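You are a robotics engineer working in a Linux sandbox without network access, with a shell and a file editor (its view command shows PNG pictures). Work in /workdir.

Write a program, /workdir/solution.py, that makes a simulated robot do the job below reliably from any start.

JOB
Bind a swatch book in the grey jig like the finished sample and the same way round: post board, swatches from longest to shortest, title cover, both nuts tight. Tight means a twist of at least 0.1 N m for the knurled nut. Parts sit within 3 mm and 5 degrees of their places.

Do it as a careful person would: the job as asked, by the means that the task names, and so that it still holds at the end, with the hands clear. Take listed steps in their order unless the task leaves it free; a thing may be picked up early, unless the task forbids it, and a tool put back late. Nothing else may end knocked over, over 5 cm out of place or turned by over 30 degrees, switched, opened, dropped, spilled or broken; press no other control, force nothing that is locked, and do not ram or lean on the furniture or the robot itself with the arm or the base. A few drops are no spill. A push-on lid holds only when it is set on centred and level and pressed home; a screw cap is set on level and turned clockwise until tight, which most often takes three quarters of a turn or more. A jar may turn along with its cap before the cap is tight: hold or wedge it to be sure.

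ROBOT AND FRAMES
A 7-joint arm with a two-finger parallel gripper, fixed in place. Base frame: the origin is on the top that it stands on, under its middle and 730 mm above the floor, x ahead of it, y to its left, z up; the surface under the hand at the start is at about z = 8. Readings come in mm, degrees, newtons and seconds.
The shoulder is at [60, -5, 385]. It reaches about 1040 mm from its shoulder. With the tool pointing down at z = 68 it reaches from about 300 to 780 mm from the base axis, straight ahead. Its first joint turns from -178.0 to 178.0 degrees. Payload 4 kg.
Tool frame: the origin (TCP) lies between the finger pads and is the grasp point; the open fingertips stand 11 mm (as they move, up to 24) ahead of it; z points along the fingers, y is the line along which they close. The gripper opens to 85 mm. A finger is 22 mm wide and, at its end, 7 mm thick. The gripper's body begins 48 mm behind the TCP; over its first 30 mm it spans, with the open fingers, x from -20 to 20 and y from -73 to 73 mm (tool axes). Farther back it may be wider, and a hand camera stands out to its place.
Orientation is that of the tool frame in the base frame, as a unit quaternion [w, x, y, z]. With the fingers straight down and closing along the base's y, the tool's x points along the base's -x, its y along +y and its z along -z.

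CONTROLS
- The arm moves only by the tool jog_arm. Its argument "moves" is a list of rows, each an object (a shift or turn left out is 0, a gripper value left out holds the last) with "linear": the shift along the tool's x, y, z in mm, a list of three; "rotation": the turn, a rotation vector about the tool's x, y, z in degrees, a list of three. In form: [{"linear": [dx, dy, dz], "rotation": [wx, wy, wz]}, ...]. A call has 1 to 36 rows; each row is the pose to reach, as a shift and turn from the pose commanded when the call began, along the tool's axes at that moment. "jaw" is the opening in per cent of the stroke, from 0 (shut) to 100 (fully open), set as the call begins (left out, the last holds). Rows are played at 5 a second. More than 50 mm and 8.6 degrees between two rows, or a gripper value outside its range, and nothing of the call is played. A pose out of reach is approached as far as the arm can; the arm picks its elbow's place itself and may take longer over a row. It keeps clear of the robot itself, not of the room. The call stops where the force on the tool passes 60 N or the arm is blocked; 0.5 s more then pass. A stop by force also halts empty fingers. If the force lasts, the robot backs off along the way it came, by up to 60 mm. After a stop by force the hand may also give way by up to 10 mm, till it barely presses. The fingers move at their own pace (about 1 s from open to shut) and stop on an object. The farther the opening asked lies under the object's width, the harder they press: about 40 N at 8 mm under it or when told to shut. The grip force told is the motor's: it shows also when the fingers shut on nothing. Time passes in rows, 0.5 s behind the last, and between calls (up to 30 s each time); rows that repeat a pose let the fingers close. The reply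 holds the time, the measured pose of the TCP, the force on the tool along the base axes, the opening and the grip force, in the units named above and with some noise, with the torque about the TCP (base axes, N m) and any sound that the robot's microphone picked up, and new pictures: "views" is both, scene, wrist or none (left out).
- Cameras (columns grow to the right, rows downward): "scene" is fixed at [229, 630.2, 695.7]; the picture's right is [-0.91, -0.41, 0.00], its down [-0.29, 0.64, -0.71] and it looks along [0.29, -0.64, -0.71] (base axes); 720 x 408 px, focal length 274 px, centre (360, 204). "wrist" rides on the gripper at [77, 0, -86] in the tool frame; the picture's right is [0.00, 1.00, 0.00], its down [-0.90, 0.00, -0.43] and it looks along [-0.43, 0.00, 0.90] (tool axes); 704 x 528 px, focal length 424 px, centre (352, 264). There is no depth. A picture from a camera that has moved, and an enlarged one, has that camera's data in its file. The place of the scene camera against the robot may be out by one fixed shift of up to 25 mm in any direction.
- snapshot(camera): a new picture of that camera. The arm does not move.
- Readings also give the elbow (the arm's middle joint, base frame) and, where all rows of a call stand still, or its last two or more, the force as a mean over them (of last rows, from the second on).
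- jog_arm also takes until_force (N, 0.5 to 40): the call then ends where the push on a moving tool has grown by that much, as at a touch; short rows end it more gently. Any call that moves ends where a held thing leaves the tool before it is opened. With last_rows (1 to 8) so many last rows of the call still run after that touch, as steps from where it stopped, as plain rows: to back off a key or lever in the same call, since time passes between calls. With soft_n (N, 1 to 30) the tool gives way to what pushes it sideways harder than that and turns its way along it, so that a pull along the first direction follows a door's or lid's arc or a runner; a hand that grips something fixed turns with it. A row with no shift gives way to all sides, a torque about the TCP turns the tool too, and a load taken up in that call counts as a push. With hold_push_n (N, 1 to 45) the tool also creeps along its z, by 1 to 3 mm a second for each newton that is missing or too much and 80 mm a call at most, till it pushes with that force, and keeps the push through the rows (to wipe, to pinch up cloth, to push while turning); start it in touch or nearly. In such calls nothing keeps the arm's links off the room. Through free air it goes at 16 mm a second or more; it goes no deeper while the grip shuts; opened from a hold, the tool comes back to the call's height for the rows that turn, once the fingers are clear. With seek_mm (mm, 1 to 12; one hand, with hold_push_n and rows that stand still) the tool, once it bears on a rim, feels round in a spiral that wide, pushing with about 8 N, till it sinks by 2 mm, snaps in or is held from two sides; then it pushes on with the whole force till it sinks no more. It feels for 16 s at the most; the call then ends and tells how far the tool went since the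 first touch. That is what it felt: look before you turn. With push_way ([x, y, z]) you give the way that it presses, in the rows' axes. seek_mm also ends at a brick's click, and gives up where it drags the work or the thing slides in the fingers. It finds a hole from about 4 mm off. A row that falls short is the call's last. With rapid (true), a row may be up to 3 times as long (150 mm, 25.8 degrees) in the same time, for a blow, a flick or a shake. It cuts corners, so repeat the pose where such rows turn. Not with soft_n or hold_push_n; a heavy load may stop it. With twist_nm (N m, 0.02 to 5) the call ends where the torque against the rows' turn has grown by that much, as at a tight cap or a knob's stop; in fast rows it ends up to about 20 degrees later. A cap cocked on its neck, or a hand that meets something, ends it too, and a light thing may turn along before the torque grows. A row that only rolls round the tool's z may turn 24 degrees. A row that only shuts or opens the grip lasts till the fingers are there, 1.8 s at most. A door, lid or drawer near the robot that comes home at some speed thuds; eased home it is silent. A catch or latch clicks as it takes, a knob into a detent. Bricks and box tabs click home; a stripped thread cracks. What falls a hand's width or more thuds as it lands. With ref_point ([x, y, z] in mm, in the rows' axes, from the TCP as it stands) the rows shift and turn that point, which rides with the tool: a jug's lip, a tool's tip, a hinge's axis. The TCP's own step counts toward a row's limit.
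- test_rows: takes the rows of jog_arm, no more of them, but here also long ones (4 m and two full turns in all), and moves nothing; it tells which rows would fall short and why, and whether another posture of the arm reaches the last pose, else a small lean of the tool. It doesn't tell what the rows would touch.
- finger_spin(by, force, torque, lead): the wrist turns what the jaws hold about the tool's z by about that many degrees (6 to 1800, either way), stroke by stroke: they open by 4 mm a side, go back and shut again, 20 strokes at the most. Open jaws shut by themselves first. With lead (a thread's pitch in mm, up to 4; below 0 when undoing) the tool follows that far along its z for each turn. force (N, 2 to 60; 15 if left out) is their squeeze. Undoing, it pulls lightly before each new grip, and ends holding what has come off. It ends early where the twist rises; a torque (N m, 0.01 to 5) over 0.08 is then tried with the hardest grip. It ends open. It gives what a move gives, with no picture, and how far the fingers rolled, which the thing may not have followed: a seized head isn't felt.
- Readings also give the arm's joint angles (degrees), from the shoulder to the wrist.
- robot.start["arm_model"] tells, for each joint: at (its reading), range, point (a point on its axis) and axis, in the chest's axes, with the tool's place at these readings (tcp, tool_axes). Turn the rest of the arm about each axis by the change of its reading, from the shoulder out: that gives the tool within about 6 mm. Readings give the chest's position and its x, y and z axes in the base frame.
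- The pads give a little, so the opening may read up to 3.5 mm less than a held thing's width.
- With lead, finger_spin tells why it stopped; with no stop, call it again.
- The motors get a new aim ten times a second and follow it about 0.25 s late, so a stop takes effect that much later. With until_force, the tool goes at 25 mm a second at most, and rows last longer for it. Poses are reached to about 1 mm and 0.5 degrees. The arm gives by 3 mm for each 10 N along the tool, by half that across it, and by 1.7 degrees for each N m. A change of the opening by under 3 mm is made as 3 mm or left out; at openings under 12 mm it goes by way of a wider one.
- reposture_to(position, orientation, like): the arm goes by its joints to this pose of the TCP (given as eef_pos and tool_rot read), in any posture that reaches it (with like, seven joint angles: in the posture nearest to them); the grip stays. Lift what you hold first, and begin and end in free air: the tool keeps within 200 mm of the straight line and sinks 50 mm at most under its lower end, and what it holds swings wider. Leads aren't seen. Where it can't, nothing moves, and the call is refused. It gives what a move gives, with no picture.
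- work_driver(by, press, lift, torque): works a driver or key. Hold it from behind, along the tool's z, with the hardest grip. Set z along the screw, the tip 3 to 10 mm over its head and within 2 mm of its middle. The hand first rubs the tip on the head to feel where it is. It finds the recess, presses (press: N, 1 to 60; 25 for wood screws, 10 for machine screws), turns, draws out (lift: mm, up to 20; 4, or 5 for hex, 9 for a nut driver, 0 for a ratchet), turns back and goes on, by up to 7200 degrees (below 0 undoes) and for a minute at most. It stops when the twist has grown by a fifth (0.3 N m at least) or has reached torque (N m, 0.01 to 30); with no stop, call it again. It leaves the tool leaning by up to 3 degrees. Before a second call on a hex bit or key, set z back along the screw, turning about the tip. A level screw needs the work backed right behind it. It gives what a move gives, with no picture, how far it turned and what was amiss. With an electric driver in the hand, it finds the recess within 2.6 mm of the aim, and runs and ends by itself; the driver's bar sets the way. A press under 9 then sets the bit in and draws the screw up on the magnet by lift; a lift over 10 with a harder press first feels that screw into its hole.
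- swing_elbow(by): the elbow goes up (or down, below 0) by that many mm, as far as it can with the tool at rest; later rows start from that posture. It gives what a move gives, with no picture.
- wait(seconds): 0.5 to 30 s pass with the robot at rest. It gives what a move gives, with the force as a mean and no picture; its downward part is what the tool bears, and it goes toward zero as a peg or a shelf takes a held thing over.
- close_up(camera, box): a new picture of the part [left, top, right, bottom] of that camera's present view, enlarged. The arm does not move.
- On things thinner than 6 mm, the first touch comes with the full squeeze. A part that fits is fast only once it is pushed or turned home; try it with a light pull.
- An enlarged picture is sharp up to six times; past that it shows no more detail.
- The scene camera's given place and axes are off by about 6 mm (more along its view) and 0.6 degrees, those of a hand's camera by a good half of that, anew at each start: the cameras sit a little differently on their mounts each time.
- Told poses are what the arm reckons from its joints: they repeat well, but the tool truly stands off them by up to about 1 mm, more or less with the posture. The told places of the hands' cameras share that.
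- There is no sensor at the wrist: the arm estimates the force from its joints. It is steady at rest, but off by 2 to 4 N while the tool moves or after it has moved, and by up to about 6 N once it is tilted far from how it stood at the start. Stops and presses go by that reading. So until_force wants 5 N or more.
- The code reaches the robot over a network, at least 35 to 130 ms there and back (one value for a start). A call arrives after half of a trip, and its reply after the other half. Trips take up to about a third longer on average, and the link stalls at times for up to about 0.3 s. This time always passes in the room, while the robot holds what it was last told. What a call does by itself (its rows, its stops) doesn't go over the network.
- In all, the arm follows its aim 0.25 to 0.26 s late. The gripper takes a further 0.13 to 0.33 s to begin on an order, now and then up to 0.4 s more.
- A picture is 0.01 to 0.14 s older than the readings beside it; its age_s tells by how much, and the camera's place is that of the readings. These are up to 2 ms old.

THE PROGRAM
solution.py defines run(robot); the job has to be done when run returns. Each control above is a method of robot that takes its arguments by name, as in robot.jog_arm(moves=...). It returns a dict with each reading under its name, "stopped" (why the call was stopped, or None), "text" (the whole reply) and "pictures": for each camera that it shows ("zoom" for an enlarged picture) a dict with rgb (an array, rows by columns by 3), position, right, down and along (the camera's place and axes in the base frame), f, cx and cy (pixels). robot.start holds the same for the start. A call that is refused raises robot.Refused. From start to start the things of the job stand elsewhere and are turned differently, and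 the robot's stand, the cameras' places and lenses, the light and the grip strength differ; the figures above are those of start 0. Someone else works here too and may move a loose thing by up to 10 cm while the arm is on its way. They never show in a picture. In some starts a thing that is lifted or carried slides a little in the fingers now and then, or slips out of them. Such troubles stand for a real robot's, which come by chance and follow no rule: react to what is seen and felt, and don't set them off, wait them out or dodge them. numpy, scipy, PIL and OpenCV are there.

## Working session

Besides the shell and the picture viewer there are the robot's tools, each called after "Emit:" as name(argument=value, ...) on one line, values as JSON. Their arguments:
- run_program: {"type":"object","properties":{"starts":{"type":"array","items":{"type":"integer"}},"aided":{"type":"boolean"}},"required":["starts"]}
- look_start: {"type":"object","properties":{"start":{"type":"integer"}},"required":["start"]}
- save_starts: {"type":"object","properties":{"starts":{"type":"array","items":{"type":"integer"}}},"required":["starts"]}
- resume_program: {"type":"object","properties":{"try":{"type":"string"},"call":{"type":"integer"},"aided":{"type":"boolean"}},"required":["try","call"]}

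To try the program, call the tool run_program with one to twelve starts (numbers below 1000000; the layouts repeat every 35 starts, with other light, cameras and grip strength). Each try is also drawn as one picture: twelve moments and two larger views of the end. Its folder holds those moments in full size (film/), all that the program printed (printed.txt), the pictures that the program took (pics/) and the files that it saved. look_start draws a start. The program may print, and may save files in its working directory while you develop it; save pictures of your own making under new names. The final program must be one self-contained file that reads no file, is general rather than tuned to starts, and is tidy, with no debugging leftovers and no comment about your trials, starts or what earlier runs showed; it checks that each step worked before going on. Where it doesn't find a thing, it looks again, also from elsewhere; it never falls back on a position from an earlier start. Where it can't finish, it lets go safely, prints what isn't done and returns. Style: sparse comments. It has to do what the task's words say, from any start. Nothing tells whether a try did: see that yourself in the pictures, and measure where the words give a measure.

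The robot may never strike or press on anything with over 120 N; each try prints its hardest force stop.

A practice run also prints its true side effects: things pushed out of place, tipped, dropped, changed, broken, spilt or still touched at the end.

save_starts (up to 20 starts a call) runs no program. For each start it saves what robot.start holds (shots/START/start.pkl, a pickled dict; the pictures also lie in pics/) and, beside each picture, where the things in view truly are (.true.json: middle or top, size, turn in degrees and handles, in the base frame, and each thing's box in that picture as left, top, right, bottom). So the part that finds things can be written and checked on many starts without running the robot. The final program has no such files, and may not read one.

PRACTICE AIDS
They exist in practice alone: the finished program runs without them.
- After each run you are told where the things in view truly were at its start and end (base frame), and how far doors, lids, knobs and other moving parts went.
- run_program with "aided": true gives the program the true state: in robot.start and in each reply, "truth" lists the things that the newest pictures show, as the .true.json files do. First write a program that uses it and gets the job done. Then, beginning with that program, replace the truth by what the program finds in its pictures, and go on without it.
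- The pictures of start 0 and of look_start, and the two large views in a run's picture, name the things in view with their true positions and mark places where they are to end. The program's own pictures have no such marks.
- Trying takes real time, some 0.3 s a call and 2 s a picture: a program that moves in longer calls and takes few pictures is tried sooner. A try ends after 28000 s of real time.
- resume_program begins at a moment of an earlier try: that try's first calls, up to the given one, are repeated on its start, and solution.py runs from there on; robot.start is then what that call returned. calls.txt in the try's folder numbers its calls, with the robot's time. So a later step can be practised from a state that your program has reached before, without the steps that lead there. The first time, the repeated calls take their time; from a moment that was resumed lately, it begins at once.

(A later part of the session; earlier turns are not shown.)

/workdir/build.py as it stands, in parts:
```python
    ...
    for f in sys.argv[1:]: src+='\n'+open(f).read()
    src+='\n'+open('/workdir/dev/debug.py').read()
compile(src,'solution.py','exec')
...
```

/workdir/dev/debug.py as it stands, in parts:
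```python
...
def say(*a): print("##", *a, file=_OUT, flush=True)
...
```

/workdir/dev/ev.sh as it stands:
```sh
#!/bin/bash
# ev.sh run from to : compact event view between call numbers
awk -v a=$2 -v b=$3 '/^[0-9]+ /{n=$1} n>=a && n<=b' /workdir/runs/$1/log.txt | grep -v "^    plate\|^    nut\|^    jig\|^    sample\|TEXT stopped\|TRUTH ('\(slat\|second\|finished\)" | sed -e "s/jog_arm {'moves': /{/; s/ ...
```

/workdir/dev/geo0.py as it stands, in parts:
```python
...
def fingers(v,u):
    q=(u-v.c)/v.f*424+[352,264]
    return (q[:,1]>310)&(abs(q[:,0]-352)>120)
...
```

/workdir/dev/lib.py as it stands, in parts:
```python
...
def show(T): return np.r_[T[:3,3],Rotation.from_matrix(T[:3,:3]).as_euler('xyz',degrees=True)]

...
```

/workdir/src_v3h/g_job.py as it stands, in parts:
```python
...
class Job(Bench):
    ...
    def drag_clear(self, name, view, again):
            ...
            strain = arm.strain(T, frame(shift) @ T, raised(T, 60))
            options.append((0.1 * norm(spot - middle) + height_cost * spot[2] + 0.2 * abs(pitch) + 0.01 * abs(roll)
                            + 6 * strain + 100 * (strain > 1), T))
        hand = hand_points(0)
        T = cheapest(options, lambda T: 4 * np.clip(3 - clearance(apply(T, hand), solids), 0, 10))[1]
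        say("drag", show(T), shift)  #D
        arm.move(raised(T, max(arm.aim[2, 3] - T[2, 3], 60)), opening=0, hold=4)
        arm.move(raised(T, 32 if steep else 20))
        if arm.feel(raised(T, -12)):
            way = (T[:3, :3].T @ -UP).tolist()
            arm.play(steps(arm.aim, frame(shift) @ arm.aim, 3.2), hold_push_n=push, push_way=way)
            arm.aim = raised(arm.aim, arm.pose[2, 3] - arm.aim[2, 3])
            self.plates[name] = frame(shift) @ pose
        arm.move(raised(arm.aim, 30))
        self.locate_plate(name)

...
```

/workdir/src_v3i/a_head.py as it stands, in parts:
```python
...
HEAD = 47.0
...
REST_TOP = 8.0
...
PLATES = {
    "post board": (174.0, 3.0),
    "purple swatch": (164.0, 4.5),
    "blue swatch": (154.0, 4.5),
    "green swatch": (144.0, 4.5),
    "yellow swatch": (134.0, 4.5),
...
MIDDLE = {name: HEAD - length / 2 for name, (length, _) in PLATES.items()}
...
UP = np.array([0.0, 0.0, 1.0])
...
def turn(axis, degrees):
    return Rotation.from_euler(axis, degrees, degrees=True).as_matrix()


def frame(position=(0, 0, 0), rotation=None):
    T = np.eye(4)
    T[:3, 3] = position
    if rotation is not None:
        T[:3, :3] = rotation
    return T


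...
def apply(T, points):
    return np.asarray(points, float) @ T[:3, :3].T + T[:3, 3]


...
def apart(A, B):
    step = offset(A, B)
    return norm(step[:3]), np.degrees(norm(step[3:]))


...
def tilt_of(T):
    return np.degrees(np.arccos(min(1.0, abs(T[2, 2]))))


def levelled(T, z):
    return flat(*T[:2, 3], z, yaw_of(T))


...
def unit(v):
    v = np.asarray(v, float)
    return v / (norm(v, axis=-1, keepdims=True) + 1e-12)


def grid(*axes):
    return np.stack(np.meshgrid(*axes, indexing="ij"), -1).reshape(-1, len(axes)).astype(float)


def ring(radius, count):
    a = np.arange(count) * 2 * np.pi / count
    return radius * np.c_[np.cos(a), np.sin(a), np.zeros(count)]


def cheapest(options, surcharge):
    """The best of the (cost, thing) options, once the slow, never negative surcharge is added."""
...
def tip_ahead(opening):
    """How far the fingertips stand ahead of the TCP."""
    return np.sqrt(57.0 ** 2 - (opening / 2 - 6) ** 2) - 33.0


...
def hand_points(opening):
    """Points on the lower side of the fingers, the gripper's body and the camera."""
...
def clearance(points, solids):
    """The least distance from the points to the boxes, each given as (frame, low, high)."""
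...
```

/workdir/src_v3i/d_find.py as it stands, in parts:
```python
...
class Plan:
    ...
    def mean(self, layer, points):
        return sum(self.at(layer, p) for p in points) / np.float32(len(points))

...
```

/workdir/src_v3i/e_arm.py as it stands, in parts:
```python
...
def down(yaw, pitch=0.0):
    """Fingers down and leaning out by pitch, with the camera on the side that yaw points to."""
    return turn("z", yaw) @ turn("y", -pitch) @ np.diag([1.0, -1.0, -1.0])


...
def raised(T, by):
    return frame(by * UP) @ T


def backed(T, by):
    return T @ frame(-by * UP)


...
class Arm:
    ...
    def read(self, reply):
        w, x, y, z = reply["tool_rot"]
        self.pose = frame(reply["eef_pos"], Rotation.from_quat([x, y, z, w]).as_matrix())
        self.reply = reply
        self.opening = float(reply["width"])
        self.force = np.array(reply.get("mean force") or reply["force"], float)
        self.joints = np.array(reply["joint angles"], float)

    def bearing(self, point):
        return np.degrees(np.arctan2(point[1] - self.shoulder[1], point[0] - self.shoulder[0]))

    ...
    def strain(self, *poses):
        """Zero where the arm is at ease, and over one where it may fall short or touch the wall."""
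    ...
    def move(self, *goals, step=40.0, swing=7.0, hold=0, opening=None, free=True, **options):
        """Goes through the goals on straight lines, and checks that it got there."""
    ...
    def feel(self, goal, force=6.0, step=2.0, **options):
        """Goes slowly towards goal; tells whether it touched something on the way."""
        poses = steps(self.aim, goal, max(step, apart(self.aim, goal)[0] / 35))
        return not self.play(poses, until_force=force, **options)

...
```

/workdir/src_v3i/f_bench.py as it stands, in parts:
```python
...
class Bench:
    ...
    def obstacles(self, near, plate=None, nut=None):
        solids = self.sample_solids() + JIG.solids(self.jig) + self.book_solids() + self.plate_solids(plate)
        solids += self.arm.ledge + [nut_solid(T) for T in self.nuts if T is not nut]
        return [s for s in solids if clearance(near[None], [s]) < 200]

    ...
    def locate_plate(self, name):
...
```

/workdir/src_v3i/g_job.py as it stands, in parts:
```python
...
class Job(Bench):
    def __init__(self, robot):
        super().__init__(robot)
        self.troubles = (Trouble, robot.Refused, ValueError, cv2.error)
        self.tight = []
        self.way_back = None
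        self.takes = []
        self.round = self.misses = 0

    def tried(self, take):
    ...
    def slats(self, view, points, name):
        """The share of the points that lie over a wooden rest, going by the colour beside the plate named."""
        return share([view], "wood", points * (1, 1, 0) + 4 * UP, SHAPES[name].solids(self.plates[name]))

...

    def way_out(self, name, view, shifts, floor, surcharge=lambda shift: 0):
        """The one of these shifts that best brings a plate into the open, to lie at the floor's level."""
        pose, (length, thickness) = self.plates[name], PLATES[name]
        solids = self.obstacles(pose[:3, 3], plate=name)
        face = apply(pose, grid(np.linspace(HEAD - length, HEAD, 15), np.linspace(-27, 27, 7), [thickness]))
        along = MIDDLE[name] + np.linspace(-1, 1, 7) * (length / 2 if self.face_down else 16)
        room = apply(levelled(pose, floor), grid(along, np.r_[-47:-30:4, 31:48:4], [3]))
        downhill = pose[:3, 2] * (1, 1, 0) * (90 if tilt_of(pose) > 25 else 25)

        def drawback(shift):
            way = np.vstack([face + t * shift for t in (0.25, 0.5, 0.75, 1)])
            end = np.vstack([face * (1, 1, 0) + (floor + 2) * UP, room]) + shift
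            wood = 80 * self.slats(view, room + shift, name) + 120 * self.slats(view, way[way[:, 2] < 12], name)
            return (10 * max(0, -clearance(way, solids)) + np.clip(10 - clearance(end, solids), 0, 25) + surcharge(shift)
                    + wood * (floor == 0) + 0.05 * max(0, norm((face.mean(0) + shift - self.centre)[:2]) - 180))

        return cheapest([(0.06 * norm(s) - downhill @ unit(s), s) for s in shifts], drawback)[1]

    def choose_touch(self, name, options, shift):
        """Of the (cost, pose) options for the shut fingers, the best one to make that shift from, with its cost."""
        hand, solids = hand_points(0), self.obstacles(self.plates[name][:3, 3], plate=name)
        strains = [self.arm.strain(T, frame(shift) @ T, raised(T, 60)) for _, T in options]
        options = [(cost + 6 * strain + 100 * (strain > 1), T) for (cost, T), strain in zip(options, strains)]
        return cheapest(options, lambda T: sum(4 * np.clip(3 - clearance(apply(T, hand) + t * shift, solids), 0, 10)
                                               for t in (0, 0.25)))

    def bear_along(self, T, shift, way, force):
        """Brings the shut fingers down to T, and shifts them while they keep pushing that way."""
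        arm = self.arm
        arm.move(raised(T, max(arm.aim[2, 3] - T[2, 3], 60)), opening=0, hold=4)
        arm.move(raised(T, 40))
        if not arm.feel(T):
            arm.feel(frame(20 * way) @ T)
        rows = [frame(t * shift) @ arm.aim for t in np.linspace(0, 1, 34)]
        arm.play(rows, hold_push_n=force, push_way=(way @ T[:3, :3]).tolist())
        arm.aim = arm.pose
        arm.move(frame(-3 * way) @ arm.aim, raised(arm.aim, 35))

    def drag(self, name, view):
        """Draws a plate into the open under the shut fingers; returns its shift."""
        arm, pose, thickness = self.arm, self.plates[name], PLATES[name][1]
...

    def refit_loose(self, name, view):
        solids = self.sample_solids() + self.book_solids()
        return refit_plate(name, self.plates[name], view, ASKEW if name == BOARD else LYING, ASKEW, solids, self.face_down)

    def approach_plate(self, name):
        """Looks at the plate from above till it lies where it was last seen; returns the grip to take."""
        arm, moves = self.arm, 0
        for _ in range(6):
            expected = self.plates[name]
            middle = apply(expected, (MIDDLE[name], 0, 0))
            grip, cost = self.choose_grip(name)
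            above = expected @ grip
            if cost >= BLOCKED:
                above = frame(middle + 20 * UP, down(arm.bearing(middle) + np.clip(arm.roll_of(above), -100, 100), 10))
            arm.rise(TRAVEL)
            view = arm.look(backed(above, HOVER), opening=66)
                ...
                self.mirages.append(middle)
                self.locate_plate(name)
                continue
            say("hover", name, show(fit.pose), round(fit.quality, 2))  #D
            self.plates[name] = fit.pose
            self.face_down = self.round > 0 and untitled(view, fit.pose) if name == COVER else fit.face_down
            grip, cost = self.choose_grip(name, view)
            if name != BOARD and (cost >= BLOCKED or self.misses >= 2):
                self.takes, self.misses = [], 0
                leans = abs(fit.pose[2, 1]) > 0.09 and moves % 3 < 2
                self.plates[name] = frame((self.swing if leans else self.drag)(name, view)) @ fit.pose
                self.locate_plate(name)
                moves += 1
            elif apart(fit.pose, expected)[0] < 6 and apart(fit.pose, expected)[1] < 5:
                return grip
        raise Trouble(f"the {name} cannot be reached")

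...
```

```bash
cd /workdir && python3 - <<'EOF'
import re
p='src/g_job.py'; s=open(p).read()
a=s.index('    def way_out'); b=s.index('    def refit_loose')
new='''    def way_out(self, name, view, shifts, floor, surcharge=lambda shift: 0):
        """The one of these shifts that best brings a plate into the open, to lie at the floor's level."""
        pose, (length, thickness) = self.plates[name], PLATES[name]
        solids = self.obstacles(pose[:3, 3], plate=name)
        face = apply(pose, grid(np.linspace(HEAD - length, HEAD, 15), np.linspace(-27, 27, 7), [thickness]))
        along = MIDDLE[name] + np.linspace(-1, 1, 7) * (length / 2 if self.face_down else 16)
        room = apply(levelled(pose, floor), grid(along, np.r_[-47:-30:4, 31:48:4], [3]))
        downhill = pose[:3, 2] * (1, 1, 0) * (90 if tilt_of(pose) > 25 else 25)

        def drawback(shift):
            way = np.vstack([face + t * shift for t in (0.25, 0.5, 0.75, 1)])
            end = np.vstack([face * (1, 1, 0) + (floor + 2) * UP, room]) + shift
            wood = 80 * self.slats(view, room + shift, name) + 120 * self.slats(view, way[way[:, 2] < 12], name)
            far = max(0, norm((face.mean(0) + shift - self.centre)[:2]) - 180)
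            jams = sum(unit(jam) @ unit(shift) > 0.6 for jam in self.jams)
            return (10 * max(0, 1.5 - clearance(way, solids)) + np.clip(10 - clearance(end, solids), 0, 25)
                    + wood * (floor == 0) + 0.05 * far + 30 * jams + surcharge(shift))

        return cheapest([(0.06 * norm(s) - downhill @ unit(s), s) for s in shifts], drawback)[1]

    def choose_touch(self, name, options, shift):
        """Of the (cost, pose) options for the shut fingers, the best one to make that shift from, with its cost."""
        hand, solids = hand_points(0), self.obstacles(self.plates[name][:3, 3], plate=name)
        tips = hand[hand[:, 2] > 0][::3]

        def surcharge(T):
            swept = np.vstack([apply(T, hand)] + [apply(T, tips) + t * shift for t in np.linspace(0, 1, 9)])
            return 4 * np.clip(3 - clearance(swept, solids), 0, 10)

        strains = [self.arm.strain(T, frame(shift) @ T, raised(T, 60)) for _, T in options]
        costed = [(cost + 6 * strain + 100 * (strain > 1), T) for (cost, T), strain in zip(options, strains)]
        return cheapest(costed, surcharge)

    def lower_shut(self, T, by):
        self.arm.move(raised(T, max(self.arm.aim[2, 3] - T[2, 3], 60)), opening=0, hold=4)
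        self.arm.move(raised(T, by))

    def leave_shifted(self, name, start, shift, jammed):
        arm = self.arm
        self.plates[name] = frame((arm.pose - start)[:3, 3] * (1, 1, 0)) @ self.plates[name]
        arm.aim = arm.pose
        if jammed:
            self.jams.append(shift)
            arm.move(frame(-4 * unit(shift)) @ arm.aim)
        arm.move(raised(arm.aim, 30))

    def drag(self, name, view):
        """Draws a plate into the open under the shut fingers."""
        arm, pose, thickness = self.arm, self.plates[name], PLATES[name][1]
        steep = tilt_of(pose) > 25
        # A rest may follow the plate, so there the drag is short and light.
        on_rest = tilt_of(pose) < 3 and abs(pose[2, 3] - REST_TOP) < 2
        floor, push, sizes = (REST_TOP, 5.0, [20]) if on_rest else (0.0, 8.0, [25, 40, 60, 85, 110])
        shift = self.way_out(name, view, [size * way for size in sizes for way in ring(1.0, 24)], floor)
        # Pressing low spares a rest under the plate, but the fingers slide off a slope unless they press high.
        height_cost = -0.6 if steep or self.shifts % 4 > 1 else 0.5
        options = []
        for along, across, roll, pitch in grid([0, -20, 20], range(-18, 19, 6), range(-90, 91, 30), [0, -15, 15, -30, 30]):
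            spot = apply(pose, (MIDDLE[name] + along, across, thickness))
            T = backed(frame(spot, down(arm.bearing(spot) + roll, pitch)), tip_ahead(0))
            options.append((0.1 * np.hypot(along, across) + height_cost * spot[2] + 0.2 * abs(pitch) + 0.01 * abs(roll), T))
        T = self.choose_touch(name, options, shift)[1]
        say("drag", show(T), shift)  #D
        self.lower_shut(T, 32 if steep else 20)
        jammed = arm.feel(raised(T, -12)) and arm.feel(frame(shift) @ arm.aim, 18.0, step=3.2, hold_push_n=push,
                                                       push_way=(-UP @ T[:3, :3]).tolist())
        self.leave_shifted(name, T, shift, jammed)

    def shove(self, name, view):
        """Pushes a plate into the open by one of its ends, with the shut fingers square to their way."""
        arm, pose, (length, thickness) = self.arm, self.plates[name], PLATES[name]
        axis = unit(pose[:3, 0] * (1, 1, 0))
        middle = apply(pose, (MIDDLE[name], 0, 0))
        tip = grid([-11, 0, 11], [-7, 0, 7], [tip_ahead(0)])

        def touch(shift):
            way, options = unit(shift), []
            for across, height, quarter in grid(range(-18, 19, 6), [1, 10.5, 17.5, 26], range(0, 360, 90)):
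                spot = apply(pose, (MIDDLE[name] - np.sign(way @ axis) * length / 2, across, thickness))
                if height == 1 or height < spot[2] - 2:
                    yaw = np.degrees(np.arctan2(way[1], way[0])) + quarter
                    T = backed(frame((*(spot - 18 * way)[:2], height), down(yaw)), tip_ahead(0))
                    wood = 60 * self.slats(view, apply(T, tip), name) * (height < REST_TOP)
                    options.append((0.2 * abs(np.cross(way, spot - middle)[2]) + 0.2 * height + wood, T))
            return self.choose_touch(name, options, shift)

        shifts = [turn("z", veer) @ axis * size for veer, size in grid([0, -12, 12, -24, 24], [-110, -85, -60, 60, 85, 110])]
        shift = self.way_out(name, view, shifts, 0.0, lambda shift: touch(shift)[0])
        T = touch(shift)[1]
        say("shove", show(T), shift)  #D
        self.lower_shut(T, 20)
        if arm.feel(T):
            arm.move(raised(arm.aim, 3))
        self.leave_shifted(name, T, shift, arm.feel(frame(shift + 8 * unit(shift)) @ arm.aim, step=4.0))

'''
s=s[:a]+new+s[b:]
old=s[s.index('                leans = abs(fit.pose[2, 1])'):s.index('            elif apart(fit.pose, expected)[0] < 6')]
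s=s.replace(old,'''                (self.shove if tilt_of(fit.pose) > 5 and self.shifts % 2 else self.drag)(name, view)
                self.shifts += 1
                self.locate_plate(name)
''')
s=s.replace('''        arm, moves = self.arm, 0
        for _ in range(6):''','''        arm = self.arm
        for _ in range(6):''')
s=s.replace('''        self.takes = []
        self.round = self.misses = 0
''','''        self.takes, self.jams = [], []
        self.round = self.misses = self.shifts = 0
''')
s=s.replace('''        self.takes, self.misses = [], 0
        for self.round''','''        self.takes, self.jams = [], []
        self.misses = self.shifts = 0
        for self.round''')
open(p,'w').write(s)
EOF
python3 build.py dev/resume.py
```

```text
2225 lines
```

Emit:
resume_program(try="026_start72", call=257, aided=true)

```text
start 72: the program ran to its end; ended at 582 s after 36 calls; force stops 0; side effects: none; picture: runs/051_start72/film.png
truly, at the start (base frame, mm): post board middle [545.0, 303.0, 31.0], turned 145.0 degrees; paper swatch middle [307.0, 115.0, 10.0], turned -162.0 degrees; paper swatch middle [736.0, 248.0, 10.0], turned 180.0 degrees; paper swatch middle [255.0, 275.0, 10.0], turned -162.0 degrees; paper swatch middle [735.0, 80.0, 10.0], turned 180.0 degrees; paper swatch middle [333.0, 35.0, 10.0], turned -162.0 degrees; paper swatch middle [736.0, 332.0, 10.0], turned 180.0 degrees; paper swatch middle [736.0, 164.0, 10.0], turned 180.0 degrees; title cover middle [281.0, 195.0, 10.0], turned -162.0 degrees; knurled nut middle [332.0, 381.0, 6.0], turned 112.0 degrees; knurled nut middle [553.0, 76.0, 6.0], turned -84.0 degrees; slat rest middle [529.0, 322.0, 4.0], turned 175.0 degrees; slat rest middle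 [736.0, 206.0, 4.0], turned 180.0 degrees; slat rest middle [294.0, 155.0, 4.0], turned -162.0 degrees
truly, at the end (base frame, mm): post board middle [530.0, 140.0, 31.0], turned 180.0 degrees; paper swatch middle [535.0, 140.0, 13.0], turned -180.0 degrees; paper swatch middle [541.0, 140.0, 18.0], turned -180.0 degrees; paper swatch middle [546.0, 140.0, 22.0], turned 180.0 degrees; paper swatch middle [551.0, 140.0, 26.0], turned 180.0 degrees; paper swatch middle [556.0, 140.0, 31.0], turned 179.0 degrees; paper swatch middle [560.0, 139.0, 35.0], turned -180.0 degrees; paper swatch middle [566.0, 139.0, 40.0], turned 179.0 degrees; title cover middle [281.0, 195.0, 10.0], turned -162.0 degrees; knurled nut middle [332.0, 381.0, 6.0], turned 112.0 degrees; knurled nut middle [553.0, 76.0, 6.0], turned -84.0 degrees; finished sample middle [536.0, -16.0, 37.0], turned 167.0 degrees; slat rest middle [736.0, 206.0, 4.0], turned 180.0 degrees; slat rest middle [529.0, 322.0, 4.0], turned 175.0 degrees; slat rest middle [294.0, 155.0, 4.0], turned -162.0 degrees
The swatch book is bound and both nuts are tight.
```

```bash
cd /workdir && dev/ev.sh 051_start72 1 26 "  T (\|^## grip" | head -50
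```

```text
1 {5, jaw: 100, V} [551, 139.1, 230.2] F [1.2, -2.2, 1.4] w 85.2 0.0 
 T ('post board', (174, 54, 46)) ([530, 140, 31], 180, 0, [8, 54])
 T ('paper swatch', (164, 54, 4)) ([535, 140, 13], -180, 0, [11, 15])
 T ('paper swatch', (154, 54, 4)) ([541, 140, 18], -180, 0, [15, 20])
 T ('paper swatch', (144, 54, 4)) ([546, 140, 22], 180, 0, [20, 24])
 T ('paper swatch', (134, 54, 4)) ([551, 140, 27], 180, 0, [24, 29])
 T ('paper swatch', (124, 54, 4)) ([556, 140, 31], 179, 0, [29, 33])
 T ('paper swatch', (114, 54, 4)) ([560, 139, 36], -180, 0, [33, 38])
 T ('paper swatch', (104, 54, 4)) ([552, 182, 22], -180, 50, [0, 44])
 T ('title cover', (94, 54, 3)) ([281, 195, 10], -162, 0, [8, 11])
 T ('knurled nut', (20, 19, 11)) ([332, 381, 6], 112, 0, [0, 11])
 T ('knurled nut', (20, 19, 11)) ([553, 76, 6], -84, 0, [0, 11])
2 {6, jaw: 77.5, V} [530.8, 179.7, 163.9] F [3.2, -2.6, 2] w 66.5 0.1 
## hover red swatch [557.72 179.61 21.41 -50.43 -0.02 -0.01] 0.94
## drag [552.71 179.25 52.58 180. 0. -9.44] [ 0. 25. 0.]
3 {6, jaw: 0.0} [553.1, 178.9, 163.7] F [1.5, -0.8, 0.7] w 0.0 14.8 
4 {2} [553.5, 178.8, 84.4] F [2.4, -1.8, 0] w 0.0 14.7 
5 {23, uf: 6.0} [552.8, 179.5, 60.3] F [2.8, -0.3, 2.9] w 0.0 14.9 stopped in row 15: force
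6 {8, uf: 18, 'hold_push_n': 8} [552.3, 204.1, 48.3] F [2, -1.8, 1.2] w 0.0 15.1 
7 {1} [552.2, 203.7, 78.5] F [3.8, -1.9, -0.3] w 0.0 15.3 
8 {2} [552.1, 203.3, 135.5] F [3.1, -0.7, 0.7] w 0.0 14.6 
9 {6, jaw: 100, V} [536.5, 204.1, 230.7] F [3, -1.5, 0.8] w 85.2 0.1 
10 {5, jaw: 77.5, V} [530.7, 180, 164.3] F [3.2, -2.7, 1.6] w 66.5 0.0 
## hover red swatch [557.58 179.84 21.32 -50.05 -0. 0.01] 0.94
## shove [ 484.14 183.66 34.18 -180. 0. 114.01] [100.48 44.77 0. ]
11 {21, jaw: 0.0} [484.3, 183.8, 164.4] F [2.1, -1.5, 1] w 0.0 16.3 
12 {3} [484.5, 183.5, 53.2] F [1.5, -1.5, 0.5] w 0.0 15.8 
13 {11, uf: 6.0} [485.1, 183.5, 34] F [2.1, -2, 1.1] w 0.0 15.5 
14 {30, uf: 6.0} [592, 231.9, 34.2] F [1.9, -0.9, 3.5] w 0.0 15.4 
15 {1} [591.9, 231.4, 64.2] F [1.9, -1, 3] w 0.0 15.4 
16 {3} [592.5, 231, 135.4] F [2.2, -1.1, 0.7] w 0.0 15.5 
17 {20, jaw: 100, V} [646.2, 227.6, 230.2] F [2.6, -0.4, 2.6] w 85.2 0.1 
 T ('paper swatch', (104, 54, 4)) ([595, 203, 7], -174, 8, [0, 14])
18 {7, jaw: 77.5, V} [650.4, 208.9, 148.8] F [1.3, 0.4, 0.8] w 66.5 0.0 
## hover red swatch [600.85 202.64 4.95 -8.64 0.74 5.75] 0.94
19 {5, jaw: 77.5, V} [629.9, 226.4, 147.7] F [3, -1.1, 1.3] w 66.5 0.1 
## hover red swatch [601.01 202.42 5.29 -8.63 0.62 5.77] 0.93
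20 {6, jaw: 77.5, V} [629.7, 211.2, 46.9] F [1.3, -0.3, 0.3] w 66.5 0.0 
## close red swatch [601.26 202.84 5.35 -8.64 0.59 5.82] 0.94
21 {1} [631, 210.7, 38.3] F [2.1, -0.3, 1.4] w 66.5 0.0 
22 {6, uf: 6.0} [629.6, 208.8, 22.8] F [1.5, -0.4, 5] w 66.7 1.1 
23 {1} [629.3, 208.6, 23.8] F [3.1, -0.4, 1.1] w 66.5 0.1 
24 {5, jaw: 56.9} [629.8, 209.3, 25.5] F [3.5, 1.1, 3] w 54.5 22.0 
25 {8} [628.8, 208.7, 103.2] F [3.5, -0.3, 0.6] w 54.5 21.5 
26 {7, V} [569.7, 201.5, 104.9] F [1.9, 0.1, 2.1] w 54.5 21.1 
 T ('paper swatch', (104, 54, 4)) ([535, 202, 86], -180, 1, [83, 89])
## held red swatch [ 29.6 0.3 20.77 -179.98 -0.24 -0.65] 0.79
## posts [ 0.03 -0.77 0. 0. 0. 0.13] 0.58 [ 0.06 -0.84 0.01 -0. 0. -0.05] 0.83 42
```

Emit:
resume_program(try="026_start76", call=38, aided=true)

```text
start 76: the program ran to its end; ended at 166 s after 27 calls; force stops 0; side effects: none; picture: runs/052_start76/film.png
truly, at the start (base frame, mm): post board middle [606.0, 171.0, 30.0], turned 114.0 degrees; paper swatch middle [313.0, 70.0, 10.0], turned 170.0 degrees; paper swatch middle [783.0, 103.0, 10.0], turned -179.0 degrees; paper swatch middle [341.0, 235.0, 10.0], turned 170.0 degrees; paper swatch middle [788.0, -65.0, 10.0], turned -179.0 degrees; paper swatch middle [298.0, -13.0, 10.0], turned 170.0 degrees; paper swatch middle [781.0, 187.0, 10.0], turned -179.0 degrees; paper swatch middle [786.0, 19.0, 10.0], turned -179.0 degrees; title cover middle [327.0, 153.0, 10.0], turned 170.0 degrees; knurled nut middle [583.0, -34.0, 6.0], turned 53.0 degrees; knurled nut middle [473.0, 137.0, 6.0], turned -115.0 degrees; slat rest middle [530.0, 220.0, 4.0], turned 180.0 degrees; slat rest middle [320.0, 111.0, 4.0], turned 170.0 degrees; finished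 sample middle [508.0, -135.0, 37.0], turned 176.0 degrees; slat rest middle [784.0, 61.0, 4.0], turned -179.0 degrees
truly, at the end (base frame, mm): post board middle [530.0, 40.0, 31.0], turned -180.0 degrees; paper swatch middle [535.0, 40.0, 13.0], turned -180.0 degrees; paper swatch middle [783.0, 103.0, 10.0], turned -179.0 degrees; paper swatch middle [341.0, 235.0, 10.0], turned 170.0 degrees; paper swatch middle [788.0, -65.0, 10.0], turned -179.0 degrees; paper swatch middle [298.0, -13.0, 10.0], turned 170.0 degrees; paper swatch middle [781.0, 187.0, 10.0], turned -179.0 degrees; paper swatch middle [786.0, 19.0, 10.0], turned -179.0 degrees; title cover middle [327.0, 153.0, 10.0], turned 170.0 degrees; knurled nut middle [583.0, -34.0, 6.0], turned 53.0 degrees; knurled nut middle [473.0, 136.0, 6.0], turned -115.0 degrees; finished sample middle [508.0, -135.0, 37.0], turned 176.0 degrees; slat rest middle [530.0, 220.0, 4.0], turned 180.0 degrees; slat rest middle [320.0, 111.0, 4.0], turned 170.0 degrees; slat rest middle [784.0, 61.0, 4.0], turned -179.0 degrees
The swatch book is bound and both nuts are tight.
```

Emit:
resume_program(try="026_start74", call=207, aided=true)

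```text
start 74: the program ran to its end; ended at 510 s after 37 calls; force stops 0; side effects: none; picture: runs/053_start74/film.png
truly, at the start (base frame, mm): post board middle [512.0, 288.0, 31.0], turned 165.0 degrees; paper swatch middle [331.0, 107.0, 10.0], turned -178.0 degrees; paper swatch middle [728.0, 171.0, 10.0], turned 180.0 degrees; paper swatch middle [326.0, 275.0, 10.0], turned -178.0 degrees; paper swatch middle [728.0, 3.0, 10.0], turned 180.0 degrees; paper swatch middle [333.0, 23.0, 10.0], turned -178.0 degrees; paper swatch middle [729.0, 255.0, 10.0], turned 180.0 degrees; paper swatch middle [728.0, 87.0, 10.0], turned 180.0 degrees; title cover middle [328.0, 191.0, 10.0], turned -178.0 degrees; knurled nut middle [835.0, 192.0, 6.0], turned 52.0 degrees; knurled nut middle [510.0, 80.0, 6.0], turned 122.0 degrees; slat rest middle [512.0, 288.0, 4.0], turned 165.0 degrees; slat rest middle [329.0, 149.0, 4.0], turned -178.0 degrees
truly, at the end (base frame, mm): post board middle [530.0, 140.0, 31.0], turned 180.0 degrees; paper swatch middle [535.0, 140.0, 13.0], turned 180.0 degrees; paper swatch middle [540.0, 140.0, 18.0], turned 180.0 degrees; paper swatch middle [545.0, 139.0, 22.0], turned 180.0 degrees; paper swatch middle [550.0, 141.0, 26.0], turned 180.0 degrees; paper swatch middle [556.0, 140.0, 31.0], turned 180.0 degrees; paper swatch middle [561.0, 140.0, 35.0], turned 179.0 degrees; paper swatch middle [566.0, 139.0, 40.0], turned 180.0 degrees; title cover middle [570.0, 140.0, 44.0], turned -180.0 degrees; knurled nut middle [510.0, 80.0, 6.0], turned 122.0 degrees; slat rest middle [728.0, 129.0, 4.0], turned 180.0 degrees; slat rest middle [511.0, 301.0, 4.0], turned 169.0 degrees; finished sample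 middle [522.0, -43.0, 37.0], turned -175.0 degrees; slat rest middle [321.0, 149.0, 4.0], turned -176.0 degrees
The swatch book is bound and both nuts are tight.
```

Emit:
resume_program(try="024_start22", call=243, aided=true)

```text
start 22: the program ran to its end; ended at 633 s after 65 calls; force stops 0; side effects: none; picture: runs/054_start22/film.png
truly, at the start (base frame, mm): post board middle [543.0, 329.0, 31.0], turned -156.0 degrees; paper swatch middle [312.0, 150.0, 10.0], turned -177.0 degrees; paper swatch middle [738.0, 209.0, 10.0], turned -164.0 degrees; paper swatch middle [304.0, 318.0, 10.0], turned -177.0 degrees; paper swatch middle [783.0, 47.0, 10.0], turned -164.0 degrees; paper swatch middle [316.0, 66.0, 10.0], turned -177.0 degrees; paper swatch middle [715.0, 290.0, 10.0], turned -164.0 degrees; paper swatch middle [760.0, 128.0, 10.0], turned -164.0 degrees; title cover middle [308.0, 234.0, 10.0], turned -177.0 degrees; knurled nut middle [611.0, 78.0, 6.0], turned 84.0 degrees; knurled nut middle [597.0, 227.0, 6.0], turned 176.0 degrees; slat rest middle [310.0, 192.0, 4.0], turned -177.0 degrees; slat rest middle [530.0, 320.0, 4.0], turned 180.0 degrees
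truly, at the end (base frame, mm): post board middle [530.0, 140.0, 31.0], turned 180.0 degrees; paper swatch middle [535.0, 140.0, 13.0], turned -180.0 degrees; paper swatch middle [539.0, 139.0, 18.0], turned -180.0 degrees; paper swatch middle [544.0, 139.0, 22.0], turned -180.0 degrees; paper swatch middle [549.0, 139.0, 26.0], turned -180.0 degrees; paper swatch middle [555.0, 139.0, 31.0], turned -180.0 degrees; paper swatch middle [559.0, 139.0, 35.0], turned -180.0 degrees; paper swatch middle [565.0, 139.0, 40.0], turned -180.0 degrees; title cover middle [568.0, 192.0, 11.0], turned -180.0 degrees; knurled nut middle [611.0, 78.0, 6.0], turned 84.0 degrees; knurled nut middle [596.0, 229.0, 6.0], turned 178.0 degrees; slat rest middle [530.0, 320.0, 4.0], turned -180.0 degrees; finished sample middle [511.0, 4.0, 37.0], turned -178.0 degrees; slat rest middle [749.0, 168.0, 4.0], turned -164.0 degrees; slat rest middle [310.0, 192.0, 4.0], turned -177.0 degrees
truly, parts that move: second left window sash turns from 0 (shut) to 80 (open) degrees: 0 at the start, 0 to 0 on the way, 0 at the end
Stopped because the arm fell short. Not done: title cover, nut, nut.
```

Emit:
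resume_program(try="023_start13", call=264, aided=true)

```text
start 13: the program ran to its end; ended at 796 s after 89 calls; force stops 0; side effects: none; picture: runs/055_start13/film.png
truly, at the start (base frame, mm): post board middle [426.0, 268.0, 28.0], turned 65.0 degrees; paper swatch middle [306.0, 102.0, 10.0], turned -171.0 degrees; paper swatch middle [781.0, 238.0, 10.0], turned 178.0 degrees; paper swatch middle [279.0, 268.0, 10.0], turned -171.0 degrees; paper swatch middle [774.0, 70.0, 10.0], turned 178.0 degrees; paper swatch middle [319.0, 19.0, 10.0], turned -171.0 degrees; paper swatch middle [785.0, 322.0, 10.0], turned 178.0 degrees; paper swatch middle [778.0, 154.0, 10.0], turned 178.0 degrees; title cover middle [292.0, 185.0, 10.0], turned -171.0 degrees; knurled nut middle [619.0, 193.0, 6.0], turned -101.0 degrees; knurled nut middle [562.0, 233.0, 6.0], turned -108.0 degrees; slat rest middle [530.0, 320.0, 4.0], turned -180.0 degrees; slat rest middle [299.0, 144.0, 4.0], turned -171.0 degrees; finished sample middle [521.0, -20.0, 37.0], turned -159.0 degrees; slat rest middle [779.0, 196.0, 4.0], turned 178.0 degrees
truly, at the end (base frame, mm): post board middle [530.0, 140.0, 31.0], turned 180.0 degrees; paper swatch middle [535.0, 140.0, 13.0], turned -180.0 degrees; paper swatch middle [541.0, 139.0, 18.0], turned -180.0 degrees; paper swatch middle [546.0, 140.0, 22.0], turned 180.0 degrees; paper swatch middle [551.0, 140.0, 26.0], turned 180.0 degrees; paper swatch middle [556.0, 140.0, 31.0], turned 180.0 degrees; paper swatch middle [561.0, 140.0, 35.0], turned 180.0 degrees; paper swatch middle [566.0, 140.0, 40.0], turned -180.0 degrees; title cover middle [548.0, 193.0, 7.0], turned 180.0 degrees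; knurled nut middle [619.0, 193.0, 6.0], turned -101.0 degrees; knurled nut middle [558.0, 264.0, 6.0], turned -115.0 degrees; slat rest middle [530.0, 320.0, 4.0], turned -180.0 degrees; finished sample middle [521.0, -20.0, 37.0], turned -159.0 degrees; slat rest middle [780.0, 196.0, 4.0], turned 178.0 degrees; slat rest middle [299.0, 144.0, 4.0], turned -171.0 degrees
truly, parts that move: second left window handle turns from 0 (shut) to 90 (open) degrees: 0 at the start, 0 to 0 on the way, 0 at the end; second left window sash turns from 0 (shut) to 80 (open) degrees: 0 at the start, 0 to 0 on the way, 0 at the end
Stopped because the arm fell short. Not done: title cover, nut, nut.
```

```bash
cd /workdir && for r in 054_start22 055_start13; do echo == $r; dev/ev.sh $r 1 90 "  T ('p\|  T ('k\|^## grip" | grep "^## \(hover\|drag\|shove\|TROUB\)\|force\|hold_push\|  T ('t\|{30, uf\|{2[0-9], uf" | cut -c1-135 | head -48; done; dev/ev.sh 054_start22 1 65 "  T (" | grep -B4 -A1 "TROUBLE" | head -12
```

```text
== 054_start22
## hover title cover [548.23 181.34 21.59 -54.19 0.12 0.18] 0.84
## drag [548.22 183.78 47.02 180. 0. 81.12] [-30. 51.96 0. ]
5 {22, uf: 6.0} [548.4, 185.5, 59.6] F [-0.8, 1.2, 5] w 0.0 18.9 stopped in row 12: force
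6 {19, uf: 18, 'hold_push_n': 8} [517.6, 236.1, 28.7] F [1.4, -0.4, 1.3] w 0.0 18.6 
## hover title cover [548.15 179.46 21.84 -55.93 0.01 0.03] 0.87
## shove [483.54 184.89 34.18 180. 0. 102.03] [107.58 22.93 0. ]
14 {30, uf: 6.0} [523.3, 193.8, 34] F [-1.2, -0.1, 1.2] w 0.0 18.9 stopped in row 13: force
## hover title cover [578.41 191.41 9.91 -21.34 -0.3 -1.04] 0.73
## drag [ 578.31 186.92 38.57 -180. 0. 80.29] [-60. 0. 0.]
22 {16, uf: 6.0} [577.7, 187.4, 43] F [0, 0.1, 2.9] w 0.0 19.5 stopped in row 11: force
23 {19, uf: 18, 'hold_push_n': 8} [517.8, 186.4, 37.8] F [1.8, 0.9, 2.5] w 0.0 19.3 
## hover title cover [575.71 191.21 9.59 -21.71 0.04 0.61] 0.71
## shove [640.63 198.59 24.68 180. 0. 0.61] [-60. -0.64 -0. ]
31 {17, uf: 6.0} [632.5, 199.3, 24.8] F [-0.6, 0.9, 3] w 0.0 19.7 stopped in row 5: force
## hover title cover [567.25 192.18 9.33 -19.32 -0.47 1.09] 0.7
## drag [566.93 210.16 29.89 180. 0. -7. ] [-12.5 -21.65 0. ]
39 {17, uf: 6.0} [567.8, 210.3, 31.2] F [0.8, -0.4, 2.7] w 0.0 17.0 stopped in row 13: force
40 {8, uf: 18, 'hold_push_n': 8} [559, 197.3, 34.8] F [5.3, 11.7, 10.3] w 0.0 16.6 
## TROUBLE ('title cover',) the arm fell short
## hover title cover [566.41 191.73 8.86 -18.58 -0.34 0.96] 0.79
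## drag [566.13 209.75 29.66 180. 0. -7.01] [ 12.5 -21.65 0. ]
50 {16, uf: 6.0} [566.5, 210, 31.5] F [-0.3, 0.5, 2.9] w 0.0 20.1 stopped in row 12: force
51 {8, uf: 18, 'hold_push_n': 8} [578, 197.3, 34.9] F [-3.9, 9.1, 10] w 0.0 20.2 
## TROUBLE ('title cover',) the arm fell short
## hover title cover [568.32 191.16 9.08 -20.53 -0.09 0.07] 0.79
## drag [568.3 209.07 29.26 180. 0. -7.17] [-12.5 -21.65 0. ]
61 {17, uf: 6.0} [568.9, 209.8, 31.4] F [-0.6, 1, 2.9] w 0.0 18.4 stopped in row 13: force
62 {8, uf: 18, 'hold_push_n': 8} [560.6, 196.7, 34.9] F [4, 11.4, 9.2] w 0.0 18.5 
## TROUBLE ('title cover',) the arm fell short
== 055_start13
## hover title cover [537.13 203.59 4.81 -8.72 -0.94 -4.42] 0.8
## drag [537.59 209.96 30.55 180. 0. 24.3 ] [-82.1 -22. 0. ]
5 {17, uf: 6.0} [537.8, 210.1, 31.1] F [-0.1, 0, 1.1] w 0.0 27.6 stopped in row 14: force
6 {27, uf: 18, 'hold_push_n': 8} [459.8, 190.4, 32.5] F [4.4, 0.7, 7.3] w 0.0 27.6 
## hover title cover [510.09 199.25 4.68 -9.66 0.51 2.67] 0.79
## shove [573.81 195.39 24.68 180. 0. 68.67] [-102.46 40.02 -0. ]
14 {30, uf: 6.0} [568.6, 198.1, 24.9] F [-1.3, 0.3, -1.1] w 0.0 19.2 stopped in row 4: force
## hover title cover [508.91 198.89 4.81 -9.19 1.25 5.67] 0.77
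## drag [508.93 199.37 31.45 180. 0. 24.55] [-10.35 38.64 0. ]
22 {16, uf: 6.0} [508.7, 198.7, 32.7] F [-1.2, -0.9, 0.7] w 0.0 29.7 stopped in row 12: force
23 {13, uf: 18, 'hold_push_n': 8} [497.6, 237.3, 23.9] F [-1.4, -1.7, 2.7] w 0.0 29.4 
## hover title cover [512.45 199.23 4.72 -9.29 1.65 6.97] 0.81
## shove [576.32 200.15 24.68 180. 0. 72.97] [-105.18 32.21 -0. ]
31 {30, uf: 6.0} [566.9, 204.6, 24.8] F [0.7, -1.5, -1] w 0.0 28.3 stopped in row 5: force
## hover title cover [507.97 200.81 4.89 -8.97 1.22 7.56] 0.77
## drag [507.97 201.28 31.54 180. 0. 24.8 ] [-10.35 38.64 0. ]
39 {16, uf: 6.0} [508.2, 201.4, 32.6] F [1.4, 0, 0.6] w 0.0 29.2 stopped in row 13: force
40 {13, uf: 18, 'hold_push_n': 8} [498.6, 239, 23.9] F [1.6, -2.7, 3.5] w 0.0 29.5 
## hover title cover [508.81 200.08 5.17 -9.3 0.93 6.82] 0.82
## shove [573.37 194.96 24.68 180. 0. 72.82] [-105.09 32.48 -0. ]
48 {30, uf: 6.0} [568.2, 196.7, 25.3] F [0.2, -0.8, 0.3] w 0.0 28.3 stopped in row 4: force
## TROUBLE ('title cover',) the title cover cannot be reached
## hover title cover [507.81 201.36 4.78 -8.77 1.43 7.72] 0.75
## drag [507.82 201.82 31.42 180. 0. 24.86] [-6.47 24.15 0. ]
57 {16, uf: 6.0} [507.7, 201.2, 32.5] F [-0.7, -0.9, 0.7] w 0.0 29.4 stopped in row 13: force
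58 {8, uf: 18, 'hold_push_n': 8} [502.9, 224.7, 28.2] F [0.9, -3, 5.4] w 0.0 29.8 
## hover title cover [507.79 201.62 4.74 -8.39 1.26 7.66] 0.78
## shove [441.52 218.5 24.68 180. 0. -16.34] [ 57.58 -16.88 0. ]
66 {17, uf: 6.0} [491.2, 203.6, 24.9] F [-2, -0.7, 0.3] w 0.0 26.7 stopped in row 16: force
## hover title cover [551.04 196.43 4.6 -11.94 0.49 0.03] 0.88
## drag [551.03 208.79 28.74 180. 0. -6.4 ] [-12.5 -21.65 0. ]
74 {16, uf: 6.0} [551.5, 208.6, 30.1] F [0, -1.9, 2.1] w 0.0 29.5 stopped in row 12: force
75 {8, uf: 18, 'hold_push_n': 8} [543.4, 194.3, 32.2] F [3, 6.9, 9.3] w 0.0 29.8 
## TROUBLE ('title cover',) the arm fell short
## hover title cover [548.99 192.77 5.85 -11.14 -0.24 -0.02] 0.85
## drag [549. 211.01 29. 180. 0. -6.1 ] [ 6.47 -24.15 0. ]
85 {17, uf: 6.0} [548.8, 211.3, 29] F [-0.7, -0.3, 1.3] w 0.0 29.5 stopped in row 14: force
86 {8, uf: 18, 'hold_push_n': 8} [556.7, 195.4, 32] F [-2.6, 8.4, 8.4] w 0.0 29.4 
## TROUBLE ('title cover',) the arm fell short
38 {3} [567.4, 210.1, 50.5] F [-0.9, 0.5, 1.6] w 0.0 16.7 
39 {17, uf: 6.0} [567.8, 210.3, 31.2] F [0.8, -0.4, 2.7] w 0.0 17.0 stopped in row 13: force
40 {8, uf: 18, 'hold_push_n': 8} [559, 197.3, 34.8] F [5.3, 11.7, 10.3] w 0.0 16.6 
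41 {1} [554.6, 188.6, 57.5] F [0.7, -0.1, 3.4] w 0.0 16.9 
## TROUBLE ('title cover',) the arm fell short
42 {3} [555.3, 189.3, 77.8] F [-0.2, 1.3, 1.2] w 0.0 16.9 
--
49 {3} [566.4, 209.9, 49.2] F [1, 1, 1.1] w 0.0 20.4 
50 {16, uf: 6.0} [566.5, 210, 31.5] F [-0.3, 0.5, 2.9] w 0.0 20.1 stopped in row 12: force
51 {8, uf: 18, 'hold_push_n': 8} [578, 197.3, 34.9] F [-3.9, 9.1, 10] w 0.0 20.2 
52 {1} [578.9, 188.3, 58.8] F [-1.6, -0.3, 0.3] w 0.0 20.0 
## TROUBLE ('title cover',) the arm fell short
```

```bash
cd /workdir && sed -n '/def obstacles/,/^$/p' src/f_bench.py && sed -n '/def book_solids/,/^$/p' src/f_bench.py && sed -n '/^def clearance/,/^$/p' src/*.py && sed -n '/^def cheapest/,/^$/p' src/*.py; grep -n "obstacles(" src/*.py; dev/ev.sh 052_start76 1 20 "  T (\|^## grip" | grep "^## \(hover\|drag\|shove\)\|hold_push"; dev/ev.sh 053_start74 1 30 "  T (\|^## grip" | grep "^## \(hover\|drag\|shove\)\|hold_push\|force"
```

```text
    def obstacles(self, near, plate=None, nut=None):
        solids = self.sample_solids() + JIG.solids(self.jig) + self.book_solids() + self.plate_solids(plate)
        solids += self.arm.ledge + [nut_solid(T) for T in self.nuts if T is not nut]
        return [s for s in solids if clearance(near[None], [s]) < 200]

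    def book_solids(self):
        if not self.bound:
            return []
        shape = BOOKS[self.bound[-1]]
        return shape.solids(self.book) + shape.rod_solids(self.book) + self.screwed_solids()

def clearance(points, solids):
    """The least distance from the points to the boxes, each given as (frame, low, high)."""
    least = 1e3
    for T, low, high in solids:
        local = apply(inv(T), points)
        gap = np.maximum(np.asarray(low) - local, local - high)
        least = min(least, (norm(np.maximum(gap, 0), axis=1) + np.minimum(gap.max(1), 0)).min())
    return least

def cheapest(options, surcharge):
    """The best of the (cost, thing) options, once the slow, never negative surcharge is added."""
    best = (np.inf, None)
    for cost, thing in sorted(options, key=lambda option: option[0]):
        if cost >= best[0]:
            break
        cost += surcharge(thing)
        best = (cost, thing) if cost < best[0] else best
    return best

src/f_bench.py:47:    def obstacles(self, near, plate=None, nut=None):
src/g_job.py:122:        solids = self.obstacles(pose[:3, 3], plate=name)
src/g_job.py:151:        solids = self.obstacles(pose[:3, 3], plate=name)
src/g_job.py:170:        hand, solids = hand_points(0), self.obstacles(self.plates[name][:3, 3], plate=name)
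src/g_job.py:322:        arm, solids = self.arm, self.obstacles(self.jig[:3, 3])
src/g_job.py:477:        arm, solids = self.arm, self.obstacles(nut[:3, 3], nut=nut)
src/g_job.py:512:                if tilt_of(nut) < 70 or clearance(shallow, self.obstacles(nut[:3, 3], nut=nut)) > 0.5:
src/g_job.py:529:        arm, solids = self.arm, self.obstacles(nut[:3, 3], nut=nut)
src/g_job.py:586:            solids = self.obstacles(ahead[:3, 3]) + [(frame(REST_TOP * UP), *TABLE[1:])]
src/g_job.py:605:        solids = self.obstacles(place) + [TABLE]
## hover purple swatch [544.66 108.12 6.47 14.29 0.04 -0.79] 0.93
## drag [509.49 95.86 31.57 180. 0. 12.71] [106.25 28.47 0. ]
6 {35, uf: 18, 'hold_push_n': 8} [616.2, 124.2, 28.4] F [-3.3, -1, 10.4] w 0.0 28.1 
## hover purple swatch [644.83 140.79 0.15 -0.06 -0.25 11.17] 0.96
## hover title cover [556.67 173.62 25.62 -67.87 0.03 -0.15] 0.88
## drag [556.67 169.62 67.11 180. 0. 19.38] [ 0. 25. 0.]
7 {23, uf: 6.0} [557.4, 169.9, 74.1] F [-1.8, 1.1, 0.6] w 0.0 29.4 stopped in row 16: force
8 {8, uf: 18, 'hold_push_n': 8} [556.3, 194.9, 53.9] F [-1.5, 0.4, 1.5] w 0.0 29.4 
## hover title cover [558.56 200.6 4.61 -9.71 1.24 4.99] 0.73
## shove [495.49 194.19 24.68 180. 0. 28.99] [74.35 41.19 0. ]
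## hover title cover [628.24 230.48 0.19 -0.01 0.06 -0.37] 0.91
```

```bash
cd /workdir && grep -n "^JIG\|JIG_TOP =\|^TABLE" -A1 src/*.py | cut -c1-220; sed -n '/^def jig_shape/,/^$/p' src/b_shapes.py; sed -n '/^class Shape/,/def rod_solids/p' src/b_shapes.py | grep -n "def \|boxes" 
```

```text
src/a_head.py:24:JIG_TOP = 8.0
src/a_head.py-25-SAMPLE_BASE = 25.0
--
src/b_shapes.py:155:JIG = jig_shape()
src/b_shapes.py-156-BOARD_IN_JIG = frame((-MIDDLE[BOARD], 0, JIG_TOP))
src/b_shapes.py:157:TABLE = (np.eye(4), (-2e3, -2e3, -100), (2e3, 2e3, 0))
src/b_shapes.py-158-
def jig_shape():
    """The jig's frame lies on the table under its middle."""
    shape = Shape()
    shape.slab(-98, 98, 39.3, 0, JIG_TOP, "plate")
    stops = [(flat(0, 0, 0, yaw), 87.2, 20.0) for yaw in (0, 180)]
    stops += [(flat(x, 0, 0, yaw), 27.3, 9.0) for x in (-75.8, 75.8) for yaw in (90, -90)]
    for T, inner, half in stops:
        section = np.array([(inner, JIG_TOP), (inner, 10.6), (inner + 3.2, 14.8),
                            (inner + 8.4, 14.8), (inner + 8.4, JIG_TOP)])
        sides = np.diff(section, axis=0)
        faces = np.c_[-sides[:, 1], np.zeros(4), sides[:, 0]]
        stop = Shape()
        for k in (1, 2, 3):
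            x, z = section[k]
            stop.line("stop", (x, -half, z), (x, half, z), faces[k - 1], faces[k], 2.0, 1.0)
        for y in (-half, half):
            for k in (1, 2):
                a, b = section[k], section[k + 1]
                stop.line("stop", (a[0], y, a[1]), (b[0], y, b[1]), 18 * unit(faces[k]),
                          (0, 6 * np.sign(y), 0), 1.5, 1.0)
        shape.add("stop", apply(T, stop.rows[:, :3]),
                  *[stop.rows[:, k:k + 3] @ T[:3, :3].T for k in (3, 6, 9)])
        corners = apply(T, [(inner + 3.5, 0.3 - half, JIG_TOP), (inner + 8.1, half - 0.3, 14.5)])
        shape.boxes.append((corners.min(0), corners.max(0)))
    return shape

7:    def __init__(self):
11:        self.boxes = []
13:    def add(self, tag, *columns):
18:    def line(self, tag, a, b, face, other, step=3.0, inset=2.5):
24:    def circle(self, tag, centre, radius, count, face, other):
30:    def slab(self, x0, x1, half, z0, z1, tag=None):
38:        self.boxes.append(((x0 + 0.3, 0.3 - half, z0 + 0.3), (x1 - 0.3, half - 0.3, z1 - 0.3)))
40:    def posts(self, foot):
46:    def solids(self, T):
47:        return [(T, low, high) for low, high in self.boxes]
49:    def rod_solids(self, T, margin=1.0):
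```

```bash
cd /workdir && python3 - <<'EOF'
import sys; sys.path.insert(0,'/workdir/dev'); from ed import *
sub('g_job.py','''        downhill = pose[:3, 2] * (1, 1, 0) * (90 if tilt_of(pose) > 25 else 25)
''','''        downhill = pose[:3, 2] * (1, 1, 0) * (90 if tilt_of(pose) > 25 else 25)
        over_jig = [(self.jig, (-98, -40, -100), (98, 40, 100))]
''')
sub('g_job.py','''            jams = sum(unit(jam) @ unit(shift) > 0.6 for jam in self.jams)
            return (10 * max(0, 1.5 - clearance(way, solids)) + np.clip(10 - clearance(end, solids), 0, 25)
                    + wood * (floor == 0) + 0.05 * far + 30 * jams + surcharge(shift))
''','''            jams = sum(unit(jam) @ unit(shift) > 0.6 for jam in self.jams)
            return (10 * max(0, 1.5 - clearance(way, solids)) + np.clip(10 - clearance(end, solids), 0, 25)
                    + 4 * max(0, -clearance(face + shift, over_jig)) + wood * (floor == 0) + 0.05 * far + 30 * jams
                    + surcharge(shift))
''')
sub('g_job.py','''    def leave_shifted(self, name, start, shift, jammed):
        arm = self.arm
        self.plates[name] = frame((arm.pose - start)[:3, 3] * (1, 1, 0)) @ self.plates[name]
        arm.aim = arm.pose
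        if jammed:
            self.jams.append(shift)
            arm.move(frame(-4 * unit(shift)) @ arm.aim)
        arm.move(raised(arm.aim, 30))
''','''    def bear_along(self, shift, way, force, step):
        """Shifts the fingers while they keep pushing that way, and draws them back."""
        arm = self.arm
        if arm.feel(frame(shift) @ arm.aim, 15.0, step, hold_push_n=force, push_way=(way @ arm.aim[:3, :3]).tolist()):
            self.jams.append(shift)
        arm.aim = frame(way * (way @ (arm.pose - arm.aim)[:3, 3])) @ arm.aim
        arm.move(frame((arm.pose - arm.aim)[:3, 3] - 3 * way) @ arm.aim, free=False)
''')
sub('g_job.py','''        jammed = arm.feel(raised(T, -12)) and arm.feel(frame(shift) @ arm.aim, 18.0, step=3.2, hold_push_n=push,
                                                       push_way=(-UP @ T[:3, :3]).tolist())
        self.leave_shifted(name, T, shift, jammed)
''','''        if arm.feel(raised(T, -12)):
            self.bear_along(shift, -UP, push, 3.2)
        return (arm.aim - T)[:3, 3] * (1, 1, 0)
''')
sub('g_job.py','''        self.leave_shifted(name, T, shift, arm.feel(frame(shift + 8 * unit(shift)) @ arm.aim, step=4.0))
''','''        if arm.feel(frame(shift + 8 * unit(shift)) @ arm.aim, step=4.0):
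            # Where the plate is stopped, its end follows the fingers sideways, away from the jig.
            aside = np.cross(UP, axis)
            self.bear_along(50 * aside * np.sign(aside @ (middle - self.jig[:3, 3])), unit(shift), 6.0, 1.5)
        return (arm.aim - T)[:3, 3] * (1, 1, 0)
''')
sub('g_job.py','''"""Draws a plate into the open under the shut fingers."""''','''"""Draws a plate into the open under the shut fingers; returns how far they went."""''')
sub('g_job.py','''"""Pushes a plate into the open by one of its ends, with the shut fingers square to their way."""''','''"""Pushes a plate into the open by one of its ends; returns how far the fingers went."""''')
sub('g_job.py','''                (self.shove if tilt_of(fit.pose) > 5 and self.shifts % 2 else self.drag)(name, view)
                self.shifts += 1
''','''                self.shifts += 1
                shift = (self.drag if self.shifts % 2 or tilt_of(fit.pose) < 5 else self.shove)(name, view)
                self.plates[name] = frame(shift) @ fit.pose
                arm.move(raised(arm.aim, 30))
''')
sub('g_job.py','''steep or self.shifts % 4 > 1 else 0.5''','''steep or self.shifts % 4 != 1 else 0.5''')
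EOF
python3 build.py dev/resume.py
```

```text
2232 lines
```

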